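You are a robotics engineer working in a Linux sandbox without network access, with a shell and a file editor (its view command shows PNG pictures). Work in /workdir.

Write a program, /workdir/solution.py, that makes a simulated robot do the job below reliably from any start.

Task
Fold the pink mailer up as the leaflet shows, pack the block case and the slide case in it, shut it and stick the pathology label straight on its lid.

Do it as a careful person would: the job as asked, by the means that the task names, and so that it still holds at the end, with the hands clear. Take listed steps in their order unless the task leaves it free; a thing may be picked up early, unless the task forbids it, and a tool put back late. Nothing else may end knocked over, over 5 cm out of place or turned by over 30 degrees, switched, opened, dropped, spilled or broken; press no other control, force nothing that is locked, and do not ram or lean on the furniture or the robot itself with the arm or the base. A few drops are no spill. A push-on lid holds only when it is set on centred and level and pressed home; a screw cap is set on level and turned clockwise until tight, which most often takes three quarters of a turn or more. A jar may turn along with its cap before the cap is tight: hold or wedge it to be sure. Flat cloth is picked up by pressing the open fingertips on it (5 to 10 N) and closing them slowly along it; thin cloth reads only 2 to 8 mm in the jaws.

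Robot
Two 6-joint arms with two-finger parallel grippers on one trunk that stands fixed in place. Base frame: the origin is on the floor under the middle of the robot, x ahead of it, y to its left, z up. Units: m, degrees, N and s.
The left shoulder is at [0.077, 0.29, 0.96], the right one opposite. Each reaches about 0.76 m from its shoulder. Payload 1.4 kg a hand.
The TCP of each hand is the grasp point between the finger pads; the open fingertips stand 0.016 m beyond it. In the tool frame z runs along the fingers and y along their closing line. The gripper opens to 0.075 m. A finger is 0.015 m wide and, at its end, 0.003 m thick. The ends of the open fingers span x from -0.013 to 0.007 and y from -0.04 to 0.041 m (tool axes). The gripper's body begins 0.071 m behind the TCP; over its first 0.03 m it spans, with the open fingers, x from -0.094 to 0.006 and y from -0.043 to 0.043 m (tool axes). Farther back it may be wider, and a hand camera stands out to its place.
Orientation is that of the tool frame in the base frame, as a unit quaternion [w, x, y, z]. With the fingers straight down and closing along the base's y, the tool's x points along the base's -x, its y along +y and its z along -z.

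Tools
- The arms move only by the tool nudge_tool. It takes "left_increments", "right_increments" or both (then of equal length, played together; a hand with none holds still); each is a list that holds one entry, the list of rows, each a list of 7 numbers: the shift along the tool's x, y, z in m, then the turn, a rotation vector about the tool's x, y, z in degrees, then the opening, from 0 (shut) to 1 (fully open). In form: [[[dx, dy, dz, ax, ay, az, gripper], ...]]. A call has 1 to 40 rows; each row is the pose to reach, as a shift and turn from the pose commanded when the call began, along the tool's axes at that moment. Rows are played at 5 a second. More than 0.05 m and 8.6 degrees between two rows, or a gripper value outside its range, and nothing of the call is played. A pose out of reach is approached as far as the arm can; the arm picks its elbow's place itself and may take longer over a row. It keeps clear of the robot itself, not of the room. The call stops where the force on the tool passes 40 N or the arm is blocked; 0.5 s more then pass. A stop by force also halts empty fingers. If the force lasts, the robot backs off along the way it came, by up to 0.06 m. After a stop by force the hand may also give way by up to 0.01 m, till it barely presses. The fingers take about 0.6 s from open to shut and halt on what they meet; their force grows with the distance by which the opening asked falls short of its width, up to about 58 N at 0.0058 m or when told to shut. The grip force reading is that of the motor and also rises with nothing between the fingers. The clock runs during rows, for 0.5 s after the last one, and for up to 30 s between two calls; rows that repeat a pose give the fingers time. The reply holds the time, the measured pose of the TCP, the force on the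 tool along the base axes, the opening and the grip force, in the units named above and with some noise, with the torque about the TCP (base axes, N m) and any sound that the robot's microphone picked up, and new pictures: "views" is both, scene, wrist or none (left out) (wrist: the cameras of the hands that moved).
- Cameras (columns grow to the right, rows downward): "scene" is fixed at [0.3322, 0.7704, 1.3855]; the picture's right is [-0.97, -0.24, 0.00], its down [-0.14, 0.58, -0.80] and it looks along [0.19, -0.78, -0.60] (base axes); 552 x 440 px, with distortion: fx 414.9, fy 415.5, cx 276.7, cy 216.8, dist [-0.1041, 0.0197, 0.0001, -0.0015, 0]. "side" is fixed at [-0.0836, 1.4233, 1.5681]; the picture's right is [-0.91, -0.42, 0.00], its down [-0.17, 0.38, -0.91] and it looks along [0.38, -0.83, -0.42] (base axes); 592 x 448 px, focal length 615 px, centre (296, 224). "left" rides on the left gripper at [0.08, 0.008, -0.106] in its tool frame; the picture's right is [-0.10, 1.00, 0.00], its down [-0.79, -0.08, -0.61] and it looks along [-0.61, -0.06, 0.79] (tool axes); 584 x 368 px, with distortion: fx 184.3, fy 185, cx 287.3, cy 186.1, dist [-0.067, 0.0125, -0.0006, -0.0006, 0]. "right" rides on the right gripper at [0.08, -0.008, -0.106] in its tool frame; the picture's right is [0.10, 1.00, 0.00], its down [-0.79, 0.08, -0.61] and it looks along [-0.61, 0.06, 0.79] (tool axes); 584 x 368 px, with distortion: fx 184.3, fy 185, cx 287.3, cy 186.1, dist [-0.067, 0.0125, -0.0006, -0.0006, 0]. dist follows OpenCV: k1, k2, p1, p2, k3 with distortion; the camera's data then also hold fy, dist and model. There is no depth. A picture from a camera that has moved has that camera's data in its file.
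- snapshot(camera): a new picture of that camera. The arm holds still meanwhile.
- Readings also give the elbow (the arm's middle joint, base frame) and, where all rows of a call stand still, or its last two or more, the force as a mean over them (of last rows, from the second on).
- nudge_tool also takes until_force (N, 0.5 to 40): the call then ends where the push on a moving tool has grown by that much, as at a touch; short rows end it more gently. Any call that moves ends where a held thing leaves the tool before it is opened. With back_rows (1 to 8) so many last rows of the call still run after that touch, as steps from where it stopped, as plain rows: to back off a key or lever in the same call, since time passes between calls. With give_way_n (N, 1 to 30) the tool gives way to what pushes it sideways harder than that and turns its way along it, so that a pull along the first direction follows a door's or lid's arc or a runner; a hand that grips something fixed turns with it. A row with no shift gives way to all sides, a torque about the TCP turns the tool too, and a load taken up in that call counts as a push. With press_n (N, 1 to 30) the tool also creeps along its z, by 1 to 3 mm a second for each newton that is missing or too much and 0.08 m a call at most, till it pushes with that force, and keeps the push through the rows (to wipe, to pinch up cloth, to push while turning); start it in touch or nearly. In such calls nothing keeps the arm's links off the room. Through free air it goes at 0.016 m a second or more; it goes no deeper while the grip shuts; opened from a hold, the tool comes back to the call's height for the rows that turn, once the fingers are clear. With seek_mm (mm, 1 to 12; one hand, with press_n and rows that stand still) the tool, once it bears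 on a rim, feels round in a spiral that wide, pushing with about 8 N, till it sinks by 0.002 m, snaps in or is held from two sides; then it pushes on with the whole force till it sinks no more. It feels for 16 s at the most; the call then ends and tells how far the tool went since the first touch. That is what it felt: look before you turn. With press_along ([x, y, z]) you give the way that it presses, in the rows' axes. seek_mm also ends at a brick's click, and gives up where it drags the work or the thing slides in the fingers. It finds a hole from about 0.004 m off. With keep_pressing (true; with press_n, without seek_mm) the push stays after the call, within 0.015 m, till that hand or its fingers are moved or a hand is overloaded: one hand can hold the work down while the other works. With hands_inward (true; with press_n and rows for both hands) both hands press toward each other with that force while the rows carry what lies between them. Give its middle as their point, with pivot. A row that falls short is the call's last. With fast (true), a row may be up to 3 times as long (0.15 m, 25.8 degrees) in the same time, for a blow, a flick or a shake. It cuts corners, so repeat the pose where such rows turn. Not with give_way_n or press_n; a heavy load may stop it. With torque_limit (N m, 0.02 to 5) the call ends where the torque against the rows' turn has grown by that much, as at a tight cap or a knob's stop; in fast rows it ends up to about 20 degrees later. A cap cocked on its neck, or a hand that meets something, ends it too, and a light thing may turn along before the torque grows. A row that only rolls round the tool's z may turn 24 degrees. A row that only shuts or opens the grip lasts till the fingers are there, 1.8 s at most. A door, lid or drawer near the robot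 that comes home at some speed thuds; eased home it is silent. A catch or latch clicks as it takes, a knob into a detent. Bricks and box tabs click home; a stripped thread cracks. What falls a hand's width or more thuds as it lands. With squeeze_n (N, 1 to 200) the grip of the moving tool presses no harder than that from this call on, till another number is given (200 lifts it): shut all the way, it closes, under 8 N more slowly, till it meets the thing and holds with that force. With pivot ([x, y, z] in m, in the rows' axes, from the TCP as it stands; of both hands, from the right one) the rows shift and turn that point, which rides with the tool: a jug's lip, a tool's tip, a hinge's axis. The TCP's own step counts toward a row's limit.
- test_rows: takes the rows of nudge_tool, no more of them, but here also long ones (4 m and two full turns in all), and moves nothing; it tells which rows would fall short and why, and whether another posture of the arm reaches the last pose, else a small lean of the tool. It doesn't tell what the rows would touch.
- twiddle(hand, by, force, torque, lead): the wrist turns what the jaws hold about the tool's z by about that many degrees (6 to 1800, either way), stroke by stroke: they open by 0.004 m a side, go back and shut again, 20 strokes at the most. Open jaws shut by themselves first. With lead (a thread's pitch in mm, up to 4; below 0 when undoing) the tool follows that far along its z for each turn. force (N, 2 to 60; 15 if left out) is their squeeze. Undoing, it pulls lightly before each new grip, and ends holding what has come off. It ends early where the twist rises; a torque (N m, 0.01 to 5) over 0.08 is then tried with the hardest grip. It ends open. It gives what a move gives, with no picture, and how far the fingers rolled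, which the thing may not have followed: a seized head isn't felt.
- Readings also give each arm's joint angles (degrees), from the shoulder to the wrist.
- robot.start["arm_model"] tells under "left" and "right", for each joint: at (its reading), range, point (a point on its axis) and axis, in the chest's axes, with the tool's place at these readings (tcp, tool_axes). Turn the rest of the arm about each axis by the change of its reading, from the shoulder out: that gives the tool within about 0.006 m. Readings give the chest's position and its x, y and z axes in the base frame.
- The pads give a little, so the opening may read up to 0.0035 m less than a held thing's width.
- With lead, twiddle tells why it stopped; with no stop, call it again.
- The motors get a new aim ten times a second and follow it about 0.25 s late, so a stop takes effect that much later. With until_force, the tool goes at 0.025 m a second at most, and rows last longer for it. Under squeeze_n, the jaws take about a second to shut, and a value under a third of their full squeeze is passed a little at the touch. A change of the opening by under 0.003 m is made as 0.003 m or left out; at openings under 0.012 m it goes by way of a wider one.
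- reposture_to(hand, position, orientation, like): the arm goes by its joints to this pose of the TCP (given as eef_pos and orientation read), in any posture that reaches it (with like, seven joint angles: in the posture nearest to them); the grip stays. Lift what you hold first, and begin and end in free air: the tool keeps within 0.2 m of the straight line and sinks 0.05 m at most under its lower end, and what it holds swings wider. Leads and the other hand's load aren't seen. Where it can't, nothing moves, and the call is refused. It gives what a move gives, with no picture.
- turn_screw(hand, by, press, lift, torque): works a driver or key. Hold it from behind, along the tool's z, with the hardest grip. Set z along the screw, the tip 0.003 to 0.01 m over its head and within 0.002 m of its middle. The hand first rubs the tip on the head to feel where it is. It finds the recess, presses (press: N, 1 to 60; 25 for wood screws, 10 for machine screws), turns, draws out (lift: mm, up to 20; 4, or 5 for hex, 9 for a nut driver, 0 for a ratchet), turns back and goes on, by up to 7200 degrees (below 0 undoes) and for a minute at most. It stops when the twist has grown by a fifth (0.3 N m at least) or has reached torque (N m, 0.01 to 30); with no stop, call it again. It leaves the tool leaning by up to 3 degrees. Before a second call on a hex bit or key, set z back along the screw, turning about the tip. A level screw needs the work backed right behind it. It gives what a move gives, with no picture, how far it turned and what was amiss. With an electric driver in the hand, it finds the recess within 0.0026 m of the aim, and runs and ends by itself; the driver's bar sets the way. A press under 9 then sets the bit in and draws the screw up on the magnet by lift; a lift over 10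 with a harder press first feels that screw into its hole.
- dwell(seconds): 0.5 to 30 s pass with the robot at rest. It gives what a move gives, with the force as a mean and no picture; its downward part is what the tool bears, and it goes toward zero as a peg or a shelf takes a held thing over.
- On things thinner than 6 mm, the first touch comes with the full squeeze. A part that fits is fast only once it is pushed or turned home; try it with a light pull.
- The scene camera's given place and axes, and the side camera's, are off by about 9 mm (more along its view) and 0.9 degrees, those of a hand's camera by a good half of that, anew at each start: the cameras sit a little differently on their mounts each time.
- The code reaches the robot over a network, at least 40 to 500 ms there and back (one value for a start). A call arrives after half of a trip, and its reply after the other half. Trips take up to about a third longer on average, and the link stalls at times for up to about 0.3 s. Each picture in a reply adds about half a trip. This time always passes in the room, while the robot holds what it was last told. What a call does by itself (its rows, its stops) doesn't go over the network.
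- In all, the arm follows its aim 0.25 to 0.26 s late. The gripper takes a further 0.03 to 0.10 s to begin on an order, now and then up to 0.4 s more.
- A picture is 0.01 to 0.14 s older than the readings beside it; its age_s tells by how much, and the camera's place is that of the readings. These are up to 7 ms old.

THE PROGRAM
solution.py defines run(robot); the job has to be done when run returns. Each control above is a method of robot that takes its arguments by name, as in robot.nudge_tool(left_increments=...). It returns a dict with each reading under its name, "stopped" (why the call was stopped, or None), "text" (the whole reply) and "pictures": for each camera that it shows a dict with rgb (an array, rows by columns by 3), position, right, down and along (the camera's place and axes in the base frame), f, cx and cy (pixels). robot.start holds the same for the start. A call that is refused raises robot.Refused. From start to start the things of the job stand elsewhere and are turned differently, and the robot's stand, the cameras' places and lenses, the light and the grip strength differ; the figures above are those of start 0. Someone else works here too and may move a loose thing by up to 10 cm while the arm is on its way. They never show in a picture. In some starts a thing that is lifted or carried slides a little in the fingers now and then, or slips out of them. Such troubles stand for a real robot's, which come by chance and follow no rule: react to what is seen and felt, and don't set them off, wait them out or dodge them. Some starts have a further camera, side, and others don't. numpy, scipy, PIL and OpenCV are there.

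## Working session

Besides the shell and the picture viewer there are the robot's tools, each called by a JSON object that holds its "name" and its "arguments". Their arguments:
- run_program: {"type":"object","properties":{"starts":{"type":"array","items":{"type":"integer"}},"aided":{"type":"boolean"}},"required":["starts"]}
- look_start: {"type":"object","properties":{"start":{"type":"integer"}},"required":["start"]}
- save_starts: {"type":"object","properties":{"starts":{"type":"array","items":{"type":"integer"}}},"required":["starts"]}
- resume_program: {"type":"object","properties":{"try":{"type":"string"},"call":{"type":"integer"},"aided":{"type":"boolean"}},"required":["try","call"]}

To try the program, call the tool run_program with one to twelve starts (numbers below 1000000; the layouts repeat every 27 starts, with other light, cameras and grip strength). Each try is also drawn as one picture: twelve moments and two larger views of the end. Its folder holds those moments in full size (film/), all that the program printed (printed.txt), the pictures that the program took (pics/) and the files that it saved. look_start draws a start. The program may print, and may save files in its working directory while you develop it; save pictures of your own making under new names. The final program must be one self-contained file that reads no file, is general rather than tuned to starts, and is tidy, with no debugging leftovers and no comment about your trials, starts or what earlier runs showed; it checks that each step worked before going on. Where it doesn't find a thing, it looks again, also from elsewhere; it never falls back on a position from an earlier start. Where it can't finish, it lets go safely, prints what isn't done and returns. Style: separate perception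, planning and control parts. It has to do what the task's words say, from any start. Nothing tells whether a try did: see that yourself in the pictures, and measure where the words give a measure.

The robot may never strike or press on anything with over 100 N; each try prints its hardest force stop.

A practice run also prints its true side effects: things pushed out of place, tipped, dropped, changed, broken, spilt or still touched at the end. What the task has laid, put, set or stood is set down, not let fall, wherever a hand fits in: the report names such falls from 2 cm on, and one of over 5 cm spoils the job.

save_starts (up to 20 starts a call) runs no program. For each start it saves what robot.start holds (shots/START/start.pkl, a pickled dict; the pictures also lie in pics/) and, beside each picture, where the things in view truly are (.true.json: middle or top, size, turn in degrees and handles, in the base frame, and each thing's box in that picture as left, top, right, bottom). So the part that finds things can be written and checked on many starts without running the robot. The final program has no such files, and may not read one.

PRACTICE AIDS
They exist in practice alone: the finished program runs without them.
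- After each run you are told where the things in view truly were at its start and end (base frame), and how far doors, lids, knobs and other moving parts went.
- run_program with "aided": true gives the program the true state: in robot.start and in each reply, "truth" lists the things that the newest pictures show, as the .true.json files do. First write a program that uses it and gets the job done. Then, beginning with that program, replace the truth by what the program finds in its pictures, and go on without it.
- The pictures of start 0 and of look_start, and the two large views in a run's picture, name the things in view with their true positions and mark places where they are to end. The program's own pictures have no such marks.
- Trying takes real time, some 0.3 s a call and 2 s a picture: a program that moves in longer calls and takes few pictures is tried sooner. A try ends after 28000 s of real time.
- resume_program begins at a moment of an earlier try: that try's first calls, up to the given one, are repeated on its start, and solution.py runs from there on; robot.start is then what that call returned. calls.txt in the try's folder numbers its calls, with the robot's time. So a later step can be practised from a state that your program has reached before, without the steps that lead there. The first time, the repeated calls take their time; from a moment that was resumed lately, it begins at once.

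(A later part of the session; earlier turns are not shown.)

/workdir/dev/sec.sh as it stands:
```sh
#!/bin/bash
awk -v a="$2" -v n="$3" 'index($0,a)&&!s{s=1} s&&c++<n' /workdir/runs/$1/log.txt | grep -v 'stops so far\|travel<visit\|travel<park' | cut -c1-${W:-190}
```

```bash
cd /workdir; cat src/f_skills.py src/c_ctl.py
```

```text
# ----------------------------------------------------------------------------------------------
# Skills
# ----------------------------------------------------------------------------------------------

# Ways to hold a camera, each as (back, inward, spin), and for the survey with the fingertips' place.
SURVEY_VIEWS = (((0, 0, 0), (300, -130, 990)), ((15, 35, -55), (420, -70, 930)), ((10, 10, 90), (480, -250, 950)))
STUDY_VIEWS = (((0, 30, 0), (-30, -60, 70)), ((0, 10, 90), (0, -90, 70)), ((45, 10, 30), (-40, -40, 90)),
               ((15, 15, -60), (30, -110, 80)), ((10, 40, 60), (-30, -120, 100)))
LOW_VIEWS = ((15, 25, 20), (25, 35, 45), (5, 15, 0), (15, 45, 0), (30, 10, -20), (35, 45, 20))
SIDE_VIEWS = ((40, 35, 0), (30, 50, 30), (45, 15, 0), (55, 45, 0))
TOP_VIEWS = ((5, 10, 90), (12, 20, 70), (15, 0, 0), (20, 30, 45))
LABEL_VIEWS = ((0, 30, 90), (-10, 40, 90), (0, 45, 45), (10, 20, 90))
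# The least opening that the jaws read when they pinch the card.
THINNEST = 0.8


class Skills:
    """What the hands and cameras can do, and what is known of the things."""

    def __init__(self, robot):
        self.arms = Arms(robot)
        self.eyes = Eyes(self.arms)
        self.planner = Planner(self.arms)
        self.mailer = Mailer(flat_pose(450, 100, SQUARE, TABLE))
        self.table = None
        self.things = {}

    def turned(self, rotation):
        return self.mailer.place[:3, :3] @ rotation

    def travel(self, hand, goal, gap, then=(), load=NO_LOAD):
        """Go through free air to a goal, let the arm catch up, and play some more ways from there."""
        self.arms.move(**{hand: self.planner.route(hand, goal, gap, self.mailer, load) + ([Way(rows=2), *then] if then else [])})

    def park(self, hand):
        self.travel(hand, PARK[hand], self.arms[hand].gap)
        if self.arms[hand].adrift:
            self.arms.realign(hand)

    def make_way(self, hand, tool):
        """Park the other hand if it is idle and in the way of a pose."""
        other = self.planner.stance(OTHER[hand])
        if not other.force.any() and min(Stance(self.arms[hand], shifted(tool, rise * Z)).room_beside(other) for rise in (0, 40)) < 20:
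            self.park(OTHER[hand])

    def retreat(self, hand, away):
        """Where a hand can go when it is to leave a given way."""
        goal = self.arms[hand].goal
        ends = (shifted(goal, away), shifted(goal, 30 * Z), backed_off(goal, 30))
        return next((end for end in ends if joint_room(hand, end) > -3), goal)

    def let_up(self, hand):
        self.arms.move(hold=0, **{hand: [Way(force=NO_FORCE, rows=2), Way(self.retreat(hand, 25 * Z))]})

    def let_go(self, hand, gap, away=None):
        """Ease off, open the jaws and leave, along the fingers unless told otherwise."""
        end = self.retreat(hand, -45 * self.arms[hand].goal[:3, 2] if away is None else away)
        self.arms.move(hold=0, options={'squeeze_n': 200}, **{
            hand: [Way(force=NO_FORCE, rows=2), Way(gap=gap, rows=1), Way(rows=1), Way(end, step=14)]})

    def rise(self, hand, ways, height=30):
        """Play some ways and leave upward."""
        last = [self.arms[hand].goal, *(way.tool for way in ways if way.tool is not None)][-1]
        self.arms.move(hold=0, **{hand: [*ways, Way(shifted(last, height * Z), force=NO_FORCE)]})

    def withdraw(self):
        """Let go of whatever is touched and bring both hands to rest."""
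        for (hand, arm), (away, near) in product(self.arms.items(), ((None, 15), (45 * Z, 10))):
            if arm.force.any() or self.mailer.distance(apply(arm.tool, hand_cloud(arm.width))) < near:
                with suppress(Failure):
                    self.let_go(hand, max(arm.gap, 20) if arm.gap < 40 else STROKE, away)
        for hand in (*HANDS, HANDS[0]):
            with suppress(Failure):
                self.park(hand)

    def visit(self, hand, tools, ousting=True):
        """Bring a hand to each of some poses that it can get to, if need be and allowed by parking the other."""
        for tool in tools:
            with suppress(Failure):
                if joint_room(hand, tool) > 3:
                    if ousting:
                        self.make_way(hand, tool)
                    if self.planner.room(Stance(self.arms[hand], tool, self.arms[hand].gap), self.mailer) > 8:
                        self.travel(hand, tool, self.arms[hand].gap)
                        yield

    def pictures_from(self, views, origin):
        pictures = []
        for hand, sign in SIDES.items():
            tools = [reaching(facing(hand, *view), origin + np.multiply(tip, (1, sign, 1))) for view, tip in views]
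            for _ in self.visit(hand, tools):
                pictures += self.eyes.take(hand)
            self.park(hand)
        return pictures

    def survey(self):
        """Find the blank, the free room on the table and the other things."""
        self.withdraw()
        for origin in ((0, 40, 0), (-30, 90, -30), (30, -20, 30)):
            pictures = self.pictures_from(SURVEY_VIEWS, np.array(origin))
            blank = self.eyes.calibrate(pictures, find_mailer(pictures, self.mailer, 280, 180))
            if blank:
                self.mailer, self.survey_pictures = blank, pictures
                return self.map_table()
        raise Failure('the mailer was not found')

    def map_table(self):
        self.table = Table(self.survey_pictures)
        for name in SIZES:
            self.note(name, find_thing(self.survey_pictures, name, self.mailer.place[2, 3] + HEIGHTS[name]))
        if 'label' in self.things:
            self.table.take_up(self.things['label'] @ pose(position=BOARD_FROM_LABEL), np.divide(BOARD_SIZE, 2))

    def study(self):
        """Look at the blank closely from many sides, to learn where the fingertips truly are."""
        pictures = self.pictures_from(STUDY_VIEWS, self.mailer.place[:3, 3])
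        blank = self.eyes.calibrate(pictures, self.mailer)
        if not blank:
            raise Failure('the pictures of the blank disagree')
        self.mailer = blank
        self.map_table()

    def note(self, name, place):
        if place is not None:
            self.things[name] = place
            self.planner.avoid(name, place)

    def glance(self, unsure=()):
        """See the mailer from where the hands are. Returns whether that worked."""
        seen = track_mailer(self.eyes.take(), self.mailer, unsure)
        self.mailer = seen or self.mailer
        return seen is not None

    def look(self, hand, expected=()):
        """See where the mailer stands and whether some creases are folded as expected."""
        self.mailer = self.mailer.folded(dict(expected))
        middle = np.mean([self.mailer.point(name, *PANELS[name].outline.mean(0)) for name in ('floor', *expected)], 0)
        views, distance = (SIDE_VIEWS, 310) if self.mailer.angles['back'] > 40 else (LOW_VIEWS, 240)
        for looker in [hand] if self.arms[OTHER[hand]].force.any() else [hand, OTHER[hand]]:
            tools = [viewpoint(facing(looker, *view), middle, distance) for view in views]
            tools += [viewpoint(facing(looker, *view), middle + 30 * Z, 290) for view in LOW_VIEWS + TOP_VIEWS]
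            for _ in islice(self.visit(looker, tools), 3):
                if self.glance(list(expected)):
                    return
        raise Failure('the mailer is not to be seen')

    def spot(self, name, hand='right'):
        """Look for a case or the label: from where the hand is, where it was, and then all about."""
        z = self.mailer.place[2, 3] + HEIGHTS[name]
        targets = [place[:3, 3] for key, place in self.things.items() if key == name]
        targets += [np.array([x, y, z]) for x, y in ((500, -200), (630, -230), (450, -50), (450, -340))]
        tools = [viewpoint(facing(hand, *view), target, 250) for view in ((20, 0, 0), (10, 10, 90)) for target in targets]
        for _ in chain([None], self.visit(hand, tools)):
            place = find_thing(self.eyes.take(hand), name, z)
            if place is not None:
                self.note(name, place)
                return place
        raise Failure(f'the {name} was not found')

    def hover(self, name, above, gap, hand='right'):
        """Go to the pose that above gives for a thing's place, until the thing is seen to stay where it was."""
        place = self.things[name] if name in self.things else self.spot(name)
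        for _ in range(3):
            self.travel(hand, above(place), gap)
            place = self.spot(name)
            if apart(above(place), self.arms[hand].tool)[0] < 14:
                return place
        raise Failure(f'the {name} does not stay in place')

    def fit_beside(self, hand, holders, touching, works, enough=14):
        """An option of the other hand's work, and a stance for this hand, that leave each other room.

        works gives the scenes of that work for each of its options."""
        stances = {option: [Stance(self.arms[OTHER[hand]], *scene.way[:3]) for scene in scenes]
                   for option, scenes in works.items()}

        def trial(option, holder):
            yield self.planner.room(holder, self.mailer, Stance(self.arms[OTHER[hand]], PARK[OTHER[hand]]), touching)
            for worker, (_, mailer, touched) in zip(stances[option], works[option]):
                yield self.planner.room(worker, mailer, holder, touched)
                yield self.planner.room(holder, mailer, worker, touching)

        option, holder = self.planner.choose(product(works, holders), trial, enough)
        self.make_way(hand, holder.tool)
        return option, holder

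    def approach(self, hand, tool, gap):
        """Bring a hand close to the mailer that nothing holds, and see that it still stands where it did.

        Returns the mailer as it stands to this hand."""
        self.travel(hand, tool, gap)
        own, *others = self.eyes.take(hand) if self.arms[OTHER[hand]].force.any() else self.eyes.take(hand, OTHER[hand])
        seen = track_mailer([own, *others], self.mailer, ()) or self.mailer
        doubt = (12 if self.mailer.angles['back'] > 70 else 7) + min(self.planner.caution, 7)
        if max(apart(seen.place, self.mailer.place)) > doubt:
            self.mailer = seen
            raise Failure('the mailer has moved')
        return Mailer(own.eye(np.zeros(6)) @ inverse(own.eye()) @ seen.place, seen.angles)

    def hold_down(self, hand, spots, force, works, backs=(0, 15, -15), enough=14):
        """Press the mailer on the table with shut fingers. Returns an option of works that leaves room."""
        sign, arm = SIDES[hand], self.arms[hand]
        holders = [Stance(self.arms[hand], reaching(self.turned(aim(back, -sign * inward, sign * spin)),
                                         apply(self.mailer.place, (*spot, CARD))), 0.0, -force * Z)
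                   for spot, back, inward, spin in product(spots, backs, (30, 42, 18, 52), (0, 45, 90))]
        holders.sort(key=lambda holder: max(apart(arm.goal, holder.tool)) >= 8)
        option, holder = self.fit_beside(hand, holders, FLAT_HELD, works, enough)
        if arm.force.any():
            if max(apart(arm.goal, holder.tool)) < 8:
                self.arms.move(**{hand: [Way(force=holder.force, rows=2)]})
                return option
            self.let_up(hand)
        self.approach(hand, shifted(holder.tool, 18 * Z), 0.0)
        self.arms.move(**{hand: [Way(holder.tool, step=7), Way(force=holder.force, rows=3)]})
        return option

    def hold_floor(self, hand, force, works, enough=14):
        return self.hold_down(hand, [(x * SIDES[hand], 24) for x in (25, 50)], force, works, enough=enough)

    def hold_wall(self, hand, works):
        """Hold the box by its front wall. Returns an option of works that leaves room."""
        sign, arm = SIDES[hand], self.arms[hand]
        holders = [self.planner.stance(hand)] if arm.force.any() else [
            Stance(self.arms[hand], self.pinch_way(self.mailer, 'front', (x * sign, -104), aim(0, -sign * inward, spin * sign)).tool,
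                   0.0, -14 * Z) for x, inward, spin in product((42, 52), (30, 42, 18), (90, -90))]
        option, holder = self.fit_beside(hand, holders, ('front',), works)
        if not arm.force.any():
            self.approach(hand, shifted(holder.tool, 40 * Z), 26.0)
            self.arms.move(**{hand: [Way(holder.tool, step=10)]})
            self.arms.settle(hand)
            self.arms.move(**{hand: [Way(gap=0.0, rows=1), Way(rows=1), Way(force=holder.force, rows=2)]})
            self.check_pinch(hand)
        return option

    def catch(self, hand, swing, push, angle):
        """Take a flat flap's edge on a finger's pad, from the table, and bend the flap up."""
        arm, length, line = self.arms[hand], swing.length, swing.outward + swing.skew
        self.travel(hand, swing.tool(length + 6, 18), swing.gap, then=[
            Way(swing.tool(length + 6, 5), step=8), Way(swing.tool(length + 6, 0), force=-3 * Z, rows=3)])
        swing.foot = swing.foot + swing.tip(arm.tool)[1] * Z
        force = -3 * Z - (push + 1) * line
        self.arms.move(**{hand: [Way(swing.tool(length, 0), force=-3 * Z - 2 * line, rows=3), Way(force=force, rows=3)]})
        for _ in range(2):
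            if swing.tip(arm.tool)[0] > length + 1:
                force = force + 1.5 * Z - line
                self.arms.move(**{hand: [Way(force=force, rows=3)]})
        for _ in range(2):
            if swing.tip(arm.tool)[1] > 1.3:
                force = force - 2.5 * Z
                self.arms.move(**{hand: [Way(force=force + push * line, rows=2), Way(force=force, rows=2)]})
        self.arms.move(hold=0, **{hand: [swing.way(a, inward=push, load=load)._replace(rows=3) for a, load in ((1, 0.3), (6, 1))]})
        self.follow(hand, [swing.way(a, inward=push, step=step) for a, step in ((14, 4), (22, 4), ((22 + angle) / 2, 6), (angle, 7))], Z)
        rest = rest_angle(angle)
        return [swing.way((angle + rest) / 2, inward=push / 2, load=0.5), swing.way(rest, load=0),
                Way(swing.tool(length + 6, length * sin(rest) + 2), step=9)]

    def check_pinch(self, hand):
        if self.arms[hand].width < THINNEST:
            raise Failure('the card is not between the fingers')

    def pinch_way(self, mailer, name, spot, rotation, force=NO_FORCE, step=8):
        return Way(reaching(self.turned(rotation), mailer.point(name, *spot), PAD), 0.0, force, step)

    def bend(self, hand, swing, depth, angle, end, load, stride=22):
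        """Follow a fold's arc, pushing the harder the more the finger lags. Returns the angle reached."""
        arm = self.arms[hand]
        for _ in range(int((end - angle) / stride) + 3):
            target = min(angle + stride, end)
            self.arms.move(hold=0, **{hand: [swing.rolling(a, depth, load=load) for a in ((angle + target) / 2, target)]})
            lag = wrap(swing.bearing(arm.goal) - swing.bearing(arm.tool))
            angle, load = target - lag, np.clip(load + 0.02 * lag, 0.7, 2.6)
            if angle > end - 4:
                break
        return angle

    def push_over(self, hand, swings, hold, depth, angle, seconds, load=1.0, beyond=0.0):
        """Fold a raised flap to an angle and some mm beyond, hold it for a while, and see how far it springs back."""
        name, rest, arm = swings[0].name, rest_angle(angle), self.arms[hand]
        start = self.mailer.angles[name]
        swing = hold(works={swing: [swing.scene(swing.rolling(a, depth), a) for a in (angle, (angle + start) / 2, start)]
                            for swing in swings})
        behind = shifted(swing.rolling(start, depth).tool, 12 * swing.outward)
        self.travel(hand, backed_off(behind, depth + 15), 0.0, then=[
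            Way(behind, step=10), swing.rolling(start, depth, load=0), swing.rolling(start + 15, depth, load=0.6)])
        self.bend(hand, swing, depth, start + 15, angle, load)
        if beyond:
            self.arms.move(hold=0, **{hand: [Way(shifted(arm.goal, beyond * unit(arm.force)), rows=2)]})
        self.arms.wait(seconds)
        back = [swing.rolling(a, depth, step=10, load=share)
                for a, share in zip(np.linspace(angle, rest - 6, 4)[1:], (0.6, 0.2, 0))]
        self.arms.move(**{hand: back + [Way(backed_off(back[-1].tool, 35), force=NO_FORCE)]})
        self.look(hand, {name: rest + 8})

    def follow(self, hand, ways, axes=(1, 1, 1)):
        """Play a path way by way, and after each make up for the force that was misjudged along some axes."""
        arm, extra = self.arms[hand], NO_FORCE
        for way in ways:
            self.arms.move(hold=0, **{hand: [way._replace(force=way.force + extra)]})
            extra = np.clip(extra - 0.5 * TIP_STIFFNESS * arm.lag * axes, -4, 4)


# ----------------------------------------------------------------------------------------------
# Control
# ----------------------------------------------------------------------------------------------

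# A place on a path: the tool's true pose, the gap of the jaws, the force that the tips are to
# exert, and the mm per row or the number of rows in which to get there. None keeps what was.
Way = namedtuple('Way', 'tool gap force step rows', defaults=(None, None, None, 20.0, None))
NO_FORCE = np.zeros(3)


def read_tool(reply, hand):
    w, x, y, z = reply[f'{hand}_orientation']
    return pose(Rotation.from_quat([x, y, z, w]).as_matrix(), np.multiply(reply[f'{hand}_eef_pos'], 1000))


class Arm:
    """One arm's readings, its last orders and what is known of its errors."""

    def __init__(self, hand, reply):
        self.hand = hand
        self.offsets = np.zeros(6)
        self.read(reply)
        self.restart(read_tool(reply, hand))
        self.gap, self.adrift = self.width, False

    def read(self, reply):
        self.joints = solve(self.hand, read_tool(reply, self.hand))
        self.width = reply[f'{self.hand}_grip_width'] * 1000
        self.grip = reply[f'{self.hand}_grip_force']
        self.felt = np.array(reply[f'{self.hand}_ft_force'])

    def restart(self, command):
        self.command, self.goal, self.force, self.lead = command, self.tool, NO_FORCE, np.zeros(6)

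    def correct(self, offsets):
        """Take on a better estimate of how the joints stand off their readings."""
        self.offsets = offsets
        self.goal = self.tool

    @property
    def tool(self):
        return forward(self.hand, self.joints + self.offsets)

    @property
    def lag(self):
        """Where the fingertips stand from where they are meant to be."""
        return apply(self.tool, TIP) - apply(self.goal, TIP)

    def expand(self, ways):
        """One (tool, gap, force) for each row."""
        rows, (tool, gap, force) = [], (self.goal, self.gap, self.force)
        for way in ways:
            end = [old if new is None else new for old, new in zip((tool, gap, force), way)]
            distance, angle = apart(tool, end[0])
            count = way.rows or max(1, int(np.ceil(max(distance / way.step, angle / 7))))
            for share in np.arange(1, count + 1) / count:
                rows.append((blend(tool, end[0], share), gap + (end[1] - gap) * share,
                             force + (end[2] - force) * share))
            tool, gap, force = end
        return rows

    def commands(self, rows):
        """The poses to order so that the soft, sticking joints follow the rows."""
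        if self.force.any():
            joints, lead = solve(self.hand, self.goal) - self.offsets, self.lead
        else:
            joints = self.joints
            lead = np.clip(solve(self.hand, self.command) - joints, -JOINT_PLAY, JOINT_PLAY)
        commands = []
        for tool, gap, force in rows:
            if joint_room(self.hand, tool) < -6:
                raise Failure(f'a pose is out of the {self.hand} arm\'s reach')
            true = solve(self.hand, tool)
            lead = np.clip(lead + 10 * (true - self.offsets - joints), -JOINT_PLAY, JOINT_PLAY)
            joints = true - self.offsets
            aim = joints + lead
            if force.any():
                aim = aim + yielding(self.hand, true, force)
            commands.append((forward(self.hand, np.clip(aim, *(JOINT_RANGE + (0.5, -0.5)).T)), gap))
        (self.goal, self.gap, self.force), self.lead = rows[-1], lead
        return commands


class Arms(dict):
    """Moves both arms along paths."""

    def __init__(self, robot):
        super().__init__({hand: Arm(hand, robot.start) for hand in HANDS})
        self.robot = robot
        self.clicks = 0

    def take(self, reply):
        for hand, arm in self.items():
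            arm.read(reply)
            if reply['stopped']:
                arm.command, arm.adrift = read_tool(reply, hand), True
        return self.listen(reply)

    def listen(self, reply):
        self.clicks += 'click' in reply['text']
        return reply

    def snapshot(self, hand):
        return self.listen(self.robot.snapshot(camera=hand))['pictures'][hand]

    def move(self, hold=1, options=None, **paths):
        plans = {hand: self[hand].expand(ways) for hand, ways in paths.items()}
        count = max(map(len, plans.values())) + hold
        plans = {hand: self[hand].commands(rows + rows[-1:] * (count - len(rows)))
                 for hand, rows in plans.items()}
        self.send([dict(zip(plans, row)) for row in zip(*plans.values())], options or {})

    def jaws(self, hand, gap, rows=2, **options):
        """Open or shut the jaws and leave the arm as it is."""
        self[hand].gap = gap
        self.send([{hand: (self[hand].command, gap)}] * rows, options)

    def orders(self):
        return {hand: (arm.command, arm.gap) for hand, arm in self.items()}

    def send(self, rows, options):
        """Play rows to their end. A stop makes both arms go slack, so an idle one is then ordered anew."""
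        idle = {hand: order for hand, order in self.orders().items() if hand not in rows[0]}
        try:
            for _ in range(len(rows) // 30 + 8):
                rows = self.shortened(rows)
                played, stopped = self.play(rows[:40], options)
                rows = [{**idle, **row} if stopped else row for row in rows[played:]]
                if not rows:
                    return
            raise Failure('a move was stopped again and again')
        except Failure:
            for hand, arm in self.items():
                if hand in idle:
                    self.nudge(self.shortened([idle, idle]), {})
                else:
                    arm.restart(arm.command)
            raise

    def shortened(self, rows):
        """The rows, split where a step would be too long."""
        parted, last = [], {hand: self[hand].command for hand in rows[0]}
        for row in rows:
            lengths = [apart(last[hand], row[hand][0]) for hand in row]
            parts = int(max(max(distance / 48, angle / 8.4) for distance, angle in lengths)) + 1
            parted += [{hand: (blend(last[hand], tool, (part + 1) / parts), gap) for hand, (tool, gap) in row.items()}
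                       for part in range(parts)]
            last = {hand: row[hand][0] for hand in row}
        return parted

    def nudge(self, rows, options):
        increments = {f'{hand}_increments': [[
            [*map(float, to_twist(inverse(self[hand].command) @ tool) / (1000, 1000, 1000, 1, 1, 1)),
             float(np.clip(gap / STROKE, 0, 1))] for tool, gap in (row[hand] for row in rows)]] for hand in rows[0]}
        for hand in rows[0]:
            self[hand].command = rows[-1][hand][0]
        return self.take(self.robot.nudge_tool(**increments, **options))

    def play(self, rows, options):
        """Make one call. Returns how many rows are done with, and whether it was stopped.

        Card that slips off a finger stops a call, and a row that falls short ends it."""
        before = {hand: (self[hand].command, None) for hand in rows[0]}
        reply = self.nudge(rows, options)
        if reply['stopped']:
            slipped = re.search(r'row (\d+).*held thing left', reply['stopped'])
            if not slipped:
                raise Failure(f'a move was {reply["stopped"]}')
            return int(slipped[1]) - 1, True
        misses = re.findall(r'(left|right) hand out of reach.*?row (\d+).*?short by ([\d.]+) m', reply['text'])
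        if not misses:
            return len(rows), False
        last, lacks = int(misses[0][1]), {hand: 1000 * float(metres) for hand, _, metres in misses}
        for hand, (tool, _) in rows[last - 1].items():
            start = [before, *rows][last - 1][hand][0]
            self[hand].command = blend(tool, start, min(1, lacks.get(hand, 0) / (apart(tool, start)[0] + 1e-3)))
            self[hand].adrift = True
        if max(lacks.values()) > 12:
            raise Failure('a move fell short')
        return last, False

    def realign(self, hand):
        """After a row fell short, the pose that the robot holds is known only roughly. It lies midway
        between where the sticking joints come to rest from one side and from the other."""
        arm, rests = self[hand], []
        joints = solve(hand, arm.command)
        for side in (1, -1):
            self.send([{hand: (forward(hand, joints + side * off), arm.gap)} for off in (3, 3, 2.2, 1.5, 1, 0.5, 0, 0)], {})
            rests.append(arm.joints)
        arm.command, arm.adrift = forward(hand, np.mean(rests, 0)), False

    def settle(self, *hands, within=2.5):
        """Repeat the goal until the readings agree with it."""
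        for _ in range(2):
            off = [hand for hand in hands if np.linalg.norm(self[hand].lag) > within]
            if not off:
                break
            self.move(**{hand: [Way()] for hand in off})

    def wait(self, seconds):
        orders = self.orders()
        if self.take(self.robot.dwell(seconds=seconds))['stopped']:
            self.send([orders] * 5 * int(seconds), {})
```

```bash
cd /workdir; dev/sec.sh 083_start59 '== making the left' 70 | tail -22 | cut -c1-200; ls runs/083_start59/film; cat dev/mont.py | head -30; dev/sec.sh 083_start61 '== folding the right front' 34 | cut -c1-190
```

```text
 THING#40 block case 0.12 [572.0 -268.2 743.3]-92.3 err[6.1 4.2 -4.7]-0.3
== packing the block case | call 393 823s
   choose 0 plan_grip<hover<pack 60 [30, 180, 0, 38] [174.  72.  20.  50.  38.   0.   2. 223. 224. 210.]
   395 travel<hover R[295 165 59] e[-1.1 0.9 1.9] F[2 -3 -0] w75.0
 THING#41 block case 0.84 [570.2 -272.9 744.0]-92.2 err[10.8 2.6 -4.0]-0.2
   choose 0 plan_grip<hover<pack 60 [30, 180, 0, 38] [174.  72.  20.  50.  38.   0.   2. 223. 224. 210.]
   choose 0 plan_grip<pack 60 [30, 180, 0, 38] [174.  72.  20.  50.  38.   0.   2. 223. 224. 210.]
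   397 pack R[301 163 17] e[-0.5 0.9 4.1] F[-0 -2 2] w75.0
   398 settle<pack R[301 164 16] e[-0.7 1.8 3.6] F[-2 -3 6] w74.7
   399 settle<pack R[300 164 16] e[-0.9 1.8 3.5] F[-2 -3 5] w74.7
   401 pack R[301 163 58] e[0.8 -0.9 -5.2] F[1 -1 -1] w46.7 g21
   402 travel<pack R[22 -28 99] e[0.7 -3.8 -1.8] F[-3 0 -1] w46.7 g21
 SEE#42 0.73 1s [335.0 141.1 -131.4] moved[-99.8 -85.9 -0.0]-39.9 F=89 B=90 RFE=90 RBE=90 RO=90 RT=86 RI=94 LFE=90 LBE=90 LO=91 LT=85 LI=94
   true M(327 145 1|-131 t0) F=89? B=90 RFE=90 RBE=90 RO=90 RT=82 RI=98 LFE=89? LBE=90 LO=90? LT=82? LI=98? | err [-2.3 8.6 -1.5]-0.4  RT=4 RI=-4
 HELD#43 block case 0.44 [-3.7 -1.7 -0.6]-4.0
 FAILURE a pose is out of the right arm's reach commands<pack
   406 travel<pack R[147 450 14] e[-0.5 2.0 0.9] F[0 0 0] w46.7 g22
   408 pack R[146 437 96] e[-1.5 0.4 -2.2] F[-0 1 -1] w58.9
 SEE#44 0.11 1s NONE
 SEE#45 0.09 1s NONE
 SEE#46 0.11 1s NONE
 SEE#47 0.18 1s NONE
00_0s.png
01_276s.png
02_474s.png
03_521s.png
04_627s.png
05_656s.png
06_693s.png
07_730s.png
08_755s.png
09_768s.png
10_820s.png
11_912s.png
# mont.py RUN item...  item: L<look index>[.k] or a pics/film file glob ; optional crop x0,y0,x1,y1 after @
exec(open('/workdir/dev/lib.py').read())
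r=sys.argv[1]; ims=[]
for it in sys.argv[2:]:
    it,*crop=it.split('@')
    if it[0]=='L':
        i,*k=it[1:].split('.'); d,p=load_look(r,int(i)); im=draw(p[int(k[0]) if k else 0],None)
    else:
        f=sorted(glob.glob(f'/workdir/runs/{r}/pics/{it}*.png')+glob.glob(f'/workdir/runs/{r}/film/{it}*.png'))[0]; im=cv2.imread(f)
        if 'left' in f or 'right' in f: im=im[::-1,::-1]
    if crop: x0,y0,x1,y1=map(int,crop[0].split(',')); im=im[y0:y1,x0:x1]
    W=int(os.environ.get('W',560)); H=int(W*.66); s=min(W/im.shape[1],H/im.shape[0]); im=cv2.resize(im,None,fx=s,fy=s,interpolation=cv2.INTER_CUBIC)[:H,:W]
    o=np.zeros((H,W,3),np.uint8); o[:im.shape[0],:im.shape[1]]=im; cv2.putText(o,it,(4,14),0,.5,(0,255,255)); ims.append(o)
montage(ims,min(int(os.environ.get('NC',2)),len(ims)))
== folding the right front ear | call 228 400s
   choose 8 fit_beside<hold_down<hold_floor 365 [(20, np.float64(45.0))] [130. 225.  20. 533.  29.   8.  12. 294. 285. 288. 274.]
   229 travel<approach L[-26 21 19] e[-0.7 -2.7 -1.9] F[-0 -2 0] w0.0 g40
 SEE#25 0.74 0s [413.5 210.3 -94.3] moved[3.5 -3.3 0.0]-0.1 F=82 RFE=-11 LFE=89 LBE=98
   true M(432 197 1|-97 t0) F=85 RFE=-13 LFE=92 LBE=98 | err [-10.9 -20.0 -1.0]2.7  LFE=-3 F=-3
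   231 hold_down<hold_floor L[-28 24 1] e[-2.7 -0.4 -1.9] F[-2 2 20] w0.0 g40
   232 travel<set_front_ear L[-28 22 1] e[-3.4 -2.0 -1.6] F[-3 2 20] w0.0 g40 R[99 -32 46] e[-7.2 1.2 4.4] F[3 -2 0] w0.0 g44
 FAILURE the card is not between the fingers check_pinch<set_front_ear
   233 let_go<withdraw L[-56 23 32] e[-0.4 -1.4 -4.5] F[1 0 -2] w19.9
   234 let_go<withdraw L[-54 23 77] e[0.9 -1.0 -4.7] F[-0 -0 -1] w19.9
   235 let_go<withdraw R[97 -51 81] e[2.1 0.3 -0.2] F[3 -1 -1] w19.9
 SEE#26 0.82 1s [411.4 212.3 -96.9] moved[1.6 -5.5 0.0]-2.7 F=87 RFE=-9 LFE=91 LBE=97
   true M(430 199 2|-100 t0) F=87 RFE=-10 LFE=92 LBE=94 | err [-9.9 -20.7 -1.0]3.1  LBE=3
== folding the right front ear | call 241 435s
   choose 2 fit_beside<hold_down<hold_floor 432 [(20, np.float64(45.0))] [  2.  76.  20.  50.  86.  40.  83. 123. 114. 149. 161.]
   242 travel<approach L[-28 22 19] e[-3.4 -2.1 -1.7] F[0 -3 1] w0.0 g45
 SEE#27 0.79 0s [409.2 215.4 -96.5] moved[-2.7 -2.6 0.0]0.4 F=87 RFE=-9 LFE=91 LBE=96
   true M(430 199 2|-100 t0) F=87 RFE=-10 LFE=92 LBE=94 | err [-12.5 -23.4 -1.0]3.5  
   245 hold_down<hold_floor L[-28 24 -1] e[-2.5 -0.0 -3.6] F[-2 1 18] w0.0 g45
   246 travel<set_front_ear R[106 -38 43] e[0.3 -5.2 1.0] F[4 -4 1] w0.0 g45
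 FAILURE the card is not between the fingers check_pinch<set_front_ear
   247 let_go<withdraw L[-50 23 38] e[-2.3 -1.3 -4.1] F[-0 0 -1] w19.9 R[104 -35 45] e[-1.7 -2.6 2.4] F[3 -3 -1] w0.0 g45
   248 let_go<withdraw L[-47 24 83] e[0.3 -0.2 -3.7] F[0 0 -1] w19.9
   249 let_go<withdraw R[92 -49 86] e[-2.5 2.1 4.4] F[3 -2 0] w19.9
 SEE#28 0.81 2s [425.8 214.5 -91.1] moved[-3.9 14.1 0.0]5.8 F=88 RFE=11 LFE=91 LBE=93
   true M(446 202 2|-94 t0) F=87 RFE=7 LFE=92 LBE=86 | err [-11.1 -21.0 -1.0]2.9  LBE=6 RFE=4
```

```bash
cd /workdir; grep CAL runs/083_start*/log.txt | grep -v "CAL#0" | cut -c10-230; dev/sec.sh 083_start61 '== folding the right front' 150 | tail -n +27 | grep -E "choose|set_front_ear|true|==" | cut -c1-170; dev/sec.sh 083_start57 '== folding the right front' 60 | grep -E "choose|set_front_ear|true|==" | cut -c1-170 | head -24
```

```text
start55/log.txt: CAL#8 9/9 [495.9 94.8 -93.2]err[-1.0 -11.2 -2.6]0.8 strain[1.7 2.2 1.2 1.9 2.0 2.2 1.5 1.0 0.9] [-0.4 0.3 0.4 2.7 0.3 0.4][2.1 -1.4 -4.2 -0.0 0.2 0.1] [1.0 0.3 0.4 1.2 2.2 -2.4][-2.6 -4.8 -2.6 -0.2 -0.3 -
start56/log.txt: CAL#6 9/9 [415.1 219.7 -92.4]err[3.9 11.2 -4.1]-0.4 strain[1.7 1.6 1.0 1.6 1.1 1.4 1.2 1.2 1.1] [1.1 0.4 -0.0 -3.1 0.4 -1.0][-2.0 4.0 1.7 -0.2 0.1 0.1] [-0.3 0.6 0.2 -2.2 1.6 -1.5][-4.7 1.0 -3.1 0.2 -0.2 
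start57/log.txt: CAL#8 9/9 [424.2 183.2 -87.4]err[7.8 -0.3 -3.1]-1.4 strain[1.2 1.8 1.1 1.4 1.1 1.9 1.1 1.5 1.2] [1.2 -0.1 0.8 -1.9 0.2 -0.9][-1.1 -3.4 6.4 -0.3 0.2 0.2] [-1.8 0.7 0.7 1.3 -1.2 2.0][-0.1 3.4 -2.1 -0.3 -0.3
start58/log.txt: CAL#10 10/10 [415.1 99.4 -87.4]err[2.2 11.0 -3.9]-0.4 strain[0.8 1.3 1.4 1.3 2.2 1.3 2.1 0.8 1.3 0.9] [-0.1 -0.6 1.3 -4.5 -1.0 -1.1][4.0 -2.7 -10.5 0.2 -0.1 -0.0] [-1.3 0.2 0.5 -2.3 -1.7 0.1][5.8 0.8 -6.9
start59/log.txt: CAL#6 10/10 [418.0 33.0 -93.8]err[3.7 6.2 -1.5]-0.8 strain[1.8 1.1 1.2 1.6 1.0 0.9 1.4 1.4 1.1 1.0] [0.8 -0.5 0.9 -3.3 0.7 0.9][-1.9 5.7 -4.3 -0.6 -0.0 0.1] [-1.6 0.1 0.3 -0.7 -1.9 -2.2][-4.9 -1.5 3.9 0.0
start60/log.txt: CAL#6 10/10 [422.2 58.8 -92.4]err[-13.7 -1.7 -1.0]1.6 strain[1.4 1.3 1.2 1.6 1.6 1.0 2.0 2.0 1.0 1.2] [-1.7 0.4 0.1 1.9 0.9 -1.3][-0.1 -4.1 -1.4 0.2 0.4 0.4] [1.7 -0.1 0.3 -2.7 -0.4 0.2][-6.3 0.9 3.7 -0.1
start61/log.txt: CAL#8 9/9 [399.8 211.8 -94.2]err[-12.4 -19.9 -1.0]2.8 strain[1.2 2.1 1.5 1.3 2.1 1.4 1.5 1.5 1.1] [-2.8 0.0 0.8 4.5 -0.2 -0.1][0.7 -2.5 -1.6 -0.3 0.6 0.4] [2.9 -0.2 1.1 -3.2 0.6 -1.3][-3.2 0.2 2.2 -0.2 0.
start62/log.txt: CAL#12 10/10 [416.2 162.9 -94.4]err[0.6 -5.7 -2.6]0.6 strain[1.0 2.8 2.1 1.4 2.5 2.3 2.2 2.4 2.0 1.4] [-0.3 0.1 0.5 0.9 0.2 1.7][1.6 -4.1 6.6 0.1 0.2 0.2] [0.1 0.7 -0.3 0.8 0.4 -2.5][-4.8 0.9 -5.3 -0.1 -0
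start64/log.txt: CAL#6 10/10 [469.3 35.6 -90.5]err[1.4 0.3 -1.9]-0.5 strain[1.3 1.0 0.8 1.3 1.3 1.8 1.7 1.0 1.0 1.1] [-0.8 -0.2 0.6 -0.8 -1.5 1.8][-3.0 -0.9 -9.8 0.0 0.2 0.2] [-0.5 0.1 0.5 -0.1 0.0 0.8][-1.6 1.6 1.9 -0.4 
start73/log.txt: CAL#8 10/10 [412.8 147.6 -89.2]err[-14.3 -9.7 -0.2]2.8 strain[1.7 1.3 1.4 1.3 1.4 1.9 2.1 1.1 1.3 1.7] [-2.8 0.2 0.3 3.6 -0.7 1.3][0.9 1.2 -3.4 -0.3 0.7 0.6] [2.1 -0.1 0.2 -2.1 0.4 0.7][1.8 -2.3 10.5 -0.1
start79/log.txt: CAL#8 10/10 [411.9 143.4 -91.5]err[4.6 5.0 -3.1]-0.5 strain[1.9 0.8 1.0 1.5 1.5 1.2 1.8 1.3 1.4 1.0] [1.2 -0.1 0.5 -2.7 0.5 -2.2][3.1 -3.5 1.0 -0.5 -0.1 -0.1] [-0.8 0.6 -0.2 0.5 0.8 -0.6][-1.8 -2.7 -2.9 -
start80/log.txt: CAL#6 9/9 [505.5 148.0 -92.4]err[-4.0 0.2 -3.2]1.6 strain[3.5 1.0 1.4 1.6 1.8 2.1 1.8 1.2 1.2] [-1.2 0.5 -0.0 0.4 -1.2 -0.1][4.9 1.9 -2.6 -0.7 0.3 0.2] [1.0 -0.2 1.8 -4.3 0.1 -2.2][1.7 5.8 1.7 -0.0 0.3 0.
== folding the right front ear | call 255 473s
   choose 17 fit_beside<hold_down<hold_floor 432 [(20, np.float64(45.0))] [139. 219.  20. 526.  51.  20.  17. 298. 289. 292. 278.]
   true M(446 202 2|-94 t0) F=87 RFE=7 LFE=92 LBE=86 | err [-16.0 -21.5 -1.0]2.9  
   260 travel<set_front_ear R[107 -36 43] e[0.8 -3.5 0.9] F[3 -3 -1] w0.0 g45
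 FAILURE the card is not between the fingers check_pinch<set_front_ear
   true M(453 208 1|-93 t0) F=87 RFE=7 LFE=92 LBE=86 | err [-13.0 -21.4 -1.0]2.8  LBE=5
== folding the right front ear | call 269 511s
   choose 18 fit_beside<hold_down<hold_floor 432 [(20, np.float64(45.0))] [136. 223.  20.  22.  51.  20.  18. 306. 297. 300. 286.]
   true M(453 208 1|-93 t0) F=87 RFE=7 LFE=92 LBE=86 | err [-16.6 -21.1 -1.0]2.8  
   274 travel<set_front_ear R[106 -38 43] e[0.2 -5.7 1.1] F[4 -3 0] w0.0 g45
 FAILURE the card is not between the fingers check_pinch<set_front_ear
   true M(455 219 2|-86 t0) F=87 RFE=7 LFE=92 LBE=86 | err [-15.6 -19.2 -1.0]3.1  LBE=3
== sliding the blank into place | call 282 546s
   choose 20 stroke<slide 150 [1, 20, array([-184.,    0.,    3.]), array([184.,   0.,   3.])] [185. 128.  20.  50.  58.  40.  83. 485. 477. 477. 463.]
   true M(455 219 2|-86 t0) F=87? RFE=7 LFE=92 LBE=86 | err [-19.3 -18.6 -1.0]3.3  
   true M(443 202 2|-90 t0) F=87? RFE=7 LFE=92 LBE=86 | err [-16.2 -19.0 -1.0]2.7  
== folding the right front ear | call 291 564s
   choose 18 fit_beside<hold_down<hold_floor 398 [(20, np.float64(45.0))] [149. 205.  20.  26.  51.  18.  20. 306. 297. 299. 285.]
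   true M(443 202 2|-90 t0) F=87 RFE=7 LFE=92 LBE=86 | err [-15.6 -19.1 -1.0]2.7  
   296 travel<set_front_ear R[106 -40 41] e[-0.1 -7.5 -0.8] F[4 -4 0] w0.0 g45
 FAILURE the card is not between the fingers check_pinch<set_front_ear
   true M(456 210 2|-87 t0) F=87 RFE=7 LFE=92 LBE=86 | err [-15.2 -19.3 -1.0]2.4  
== sliding the blank into place | call 304 597s
   choose 20 stroke<slide 1 [1, 20, array([-184.,    0.,    3.]), array([184.,   0.,   3.])] [186. 131.  20.  50.  58.  40.  83. 477. 468. 469. 455.]
   true M(456 210 2|-87 t0) F=87? RFE=7 LFE=92 LBE=86 | err [-19.1 -18.3 -1.0]2.4  
   true M(443 202 2|-91 t0) F=87? RFE=7 LFE=92 LBE=86 | err [-16.2 -19.6 -1.0]3.3  
== folding the right front ear | call 313 613s
   choose 18 fit_beside<hold_down<hold_floor 398 [(20, np.float64(45.0))] [148. 206.  20.  25.  51.  18.  20. 305. 297. 299. 285.]
   true M(443 202 2|-91 t0) F=87 RFE=7 LFE=92 LBE=86 | err [-14.9 -19.1 -1.0]3.2  
   318 travel<set_front_ear R[105 -41 42] e[-0.7 -7.9 -0.0] F[4 -4 -1] w0.0 g45
 FAILURE the card is not between the fingers check_pinch<set_front_ear
   true M(456 208 2|-87 t0) F=87 RFE=7 LFE=92 LBE=86 | err [-15.0 -19.4 -1.0]2.3  
== sliding the blank into place | call 326 647s
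   choose 20 stroke<slide 1 [1, 20, array([-184.,    0.,    3.]), array([184.,   0.,   3.])] [186. 131.  20.  50.  58.  40.  83. 475. 466. 467. 453.]
   true M(456 208 2|-87 t0) F=87? RFE=7 LFE=92 LBE=86 | err [-19.0 -18.1 -1.0]2.4  
   true M(443 200 2|-91 t0) F=87? RFE=7 LFE=92 LBE=86 | err [-16.1 -19.5 -1.0]3.3  
== end call 338 671s M(443 200 2|-91 t0) F=87 RFE=7 LFE=92 LBE=86
== folding the right front ear | call 203 315s
   choose 11 fit_beside<hold_down<hold_floor 362 [(20, np.float64(45.0))] [145. 199.  20. 489.  51.  11.  30. 266. 259. 260. 246.]
   true M(431 191 1|-89 t0) F=85 RFE=-12 LFE=93 LBE=98 | err [8.5 -0.1 -3.1]-1.6  
   true M(429 189 2|-89 t0) F=85 RFE=-12 LFE=93 LBE=98 | err [9.1 -1.0 -3.1]-1.4  
== folding the right front ear | call 213 335s
   choose 14 fit_beside<hold_down<hold_floor 432 [(20, np.float64(45.0))] [ 75. 191.  20. 521.  21.  14.  26. 302. 295. 295. 281.]
   true M(429 189 2|-89 t0) F=85 RFE=-12? LFE=93 LBE=98 | err [6.2 1.6 -3.1]-1.5  
   218 travel<set_front_ear R[105 -41 40] e[-1.3 -8.4 -1.7] F[5 -2 0] w0.0 g42
 FAILURE the card is not between the fingers check_pinch<set_front_ear
   true M(444 200 2|-84 t0) F=87 RFE=4 LFE=93 LBE=98 | err [9.7 -2.8 -3.1]-1.1  
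== sliding the blank into place | call 226 372s
   choose 20 stroke<slide 150 [1, 20, array([-184.,    0.,    3.]), array([184.,   0.,   3.])] [188. 111.  20.  50.  58.  40.  83. 445. 438. 438. 424.]
   true M(444 200 2|-84 t0) F=87 RFE=4 LFE=93 LBE=98 | err [7.2 -2.0 -3.1]-1.2  
   true M(431 193 2|-86 t0) F=86 RFE=4 LFE=93 LBE=98 | err [7.1 -0.8 -3.1]-1.7  
== folding the right front ear | call 235 387s
   choose 9 fit_beside<hold_down<hold_floor 202 [(10, np.float64(30.0))] [115. 126.  20. 581.  12.   9.  11. 331. 324. 325. 311.]
   true M(431 193 2|-86 t0) F=86 RFE=4 LFE=93 LBE=98 | err [7.3 -1.5 -3.1]-1.7  
   240 travel<set_front_ear R[108 -40 42] e[0.5 0.9 0.2] F[4 -3 0] w2.9 g10
   241 set_front_ear R[45 -44 43] e[-4.2 2.1 2.1] F[1 0 -1] w2.9 g11
   243 rise<set_front_ear R[78 -23 74] e[-0.9 2.0 -4.9] F[0 -1 -1] w21.7
   true M(431 193 1|-87 t0) F=82 RFE=93 LFE=93 LBE=98 | err [7.2 2.8 -3.1]-0.9  
== bending the right back ear up | call 245 420s
   choose 16 fit_beside<hold_down<hold_floor 224 [] [148. 166.  20.  50.  62.  16.  24. 291. 284. 285. 271.]
   true M(431 193 1|-87 t0) F=82 RFE=93 LFE=93 LBE=98 | err [7.9 0.6 -3.1]-0.8  
```

```bash
cd /workdir; dev/sec.sh 083_start59 '== making the left' 44 | tail -12 | cut -c1-200; W=480 NC=3 python3 dev/mont.py 083_start59 08_ 09_ 10_ 11_ L38 L42; grep -n "381\|38[2-9]\|39[0-9]\|40[0-9]" runs/083_start59/calls.txt | grep -E "^(38|39|40)" | cut -d: -f2 | tr '\n' ';'
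```

```text
   true M(415 44 1|-91 t0) F=89 B=89 RFE=89 RBE=90 RO=90 RT=82 RI=98 LFE=89 LBE=90? LO=90? LT=82 LI=98? | err [5.0 3.2 -1.5]-0.6  RT=4 RI=-4 LT=4
== packing the block case | call 384 794s
   choose 5 plan_grip<hover<pack 4 [0, 0, 10, 30] [163.  81.  20.  50.  53.   5.  16. 235. 235. 224.]
   389 travel<hover R[347 124 62] e[1.9 0.5 1.7] F[-1 -3 0] w75.0
 THING#39 block case 0.32 [589.7 -263.8 743.4]-90.3 err[4.8 3.7 -4.6]-0.3
 FAILURE the block case lies too close to something plan_grip<hover<pack
   choose 8 drag_free<pack 4 ['.'] [104. 214.  20. 448.  49.  40.  83.  24.   8.  29.]
   391 travel<drag_free R[296 180 26] e[-1.5 -0.0 1.5] F[-0 -4 6] w0.0 g46
   392 rise<drag_free R[298 141 81] e[-0.7 6.1 6.2] F[1 -1 0] w0.0 g46
 THING#40 block case 0.12 [572.0 -268.2 743.3]-92.3 err[6.1 4.2 -4.7]-0.3
== packing the block case | call 393 823s
   choose 0 plan_grip<hover<pack 60 [30, 180, 0, 38] [174.  72.  20.  50.  38.   0.   2. 223. 224. 210.]
381 790.0 s nudge_tool;382 793.6 s nudge_tool;383 794.0 s snapshot;384 794.6 s snapshot;385 800.1 s nudge_tool;386 802.9 s nudge_tool;387 805.6 s nudge_tool;388 809.2 s nudge_tool;389 813.2 s nudge_tool;390 813.6 s snapshot;391 820.3 s nudge_tool;392 823.4 s nudge_tool;393 823.8 s snapshot;394 825.5 s nudge_tool;395 831.8 s nudge_tool;396 832.2 s snapshot;397 835.4 s nudge_tool;398 836.7 s nudge_tool;399 838.0 s nudge_tool;400 840.5 s nudge_tool;401 842.2 s nudge_tool;402 845.5 s nudge_tool;403 845.9 s snapshot;404 846.7 s snapshot;405 848.6 s snapshot;406 853.9 s nudge_tool;407 855.8 s nudge_tool;408 858.3 s nudge_tool;409 859.7 s nudge_tool;
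```

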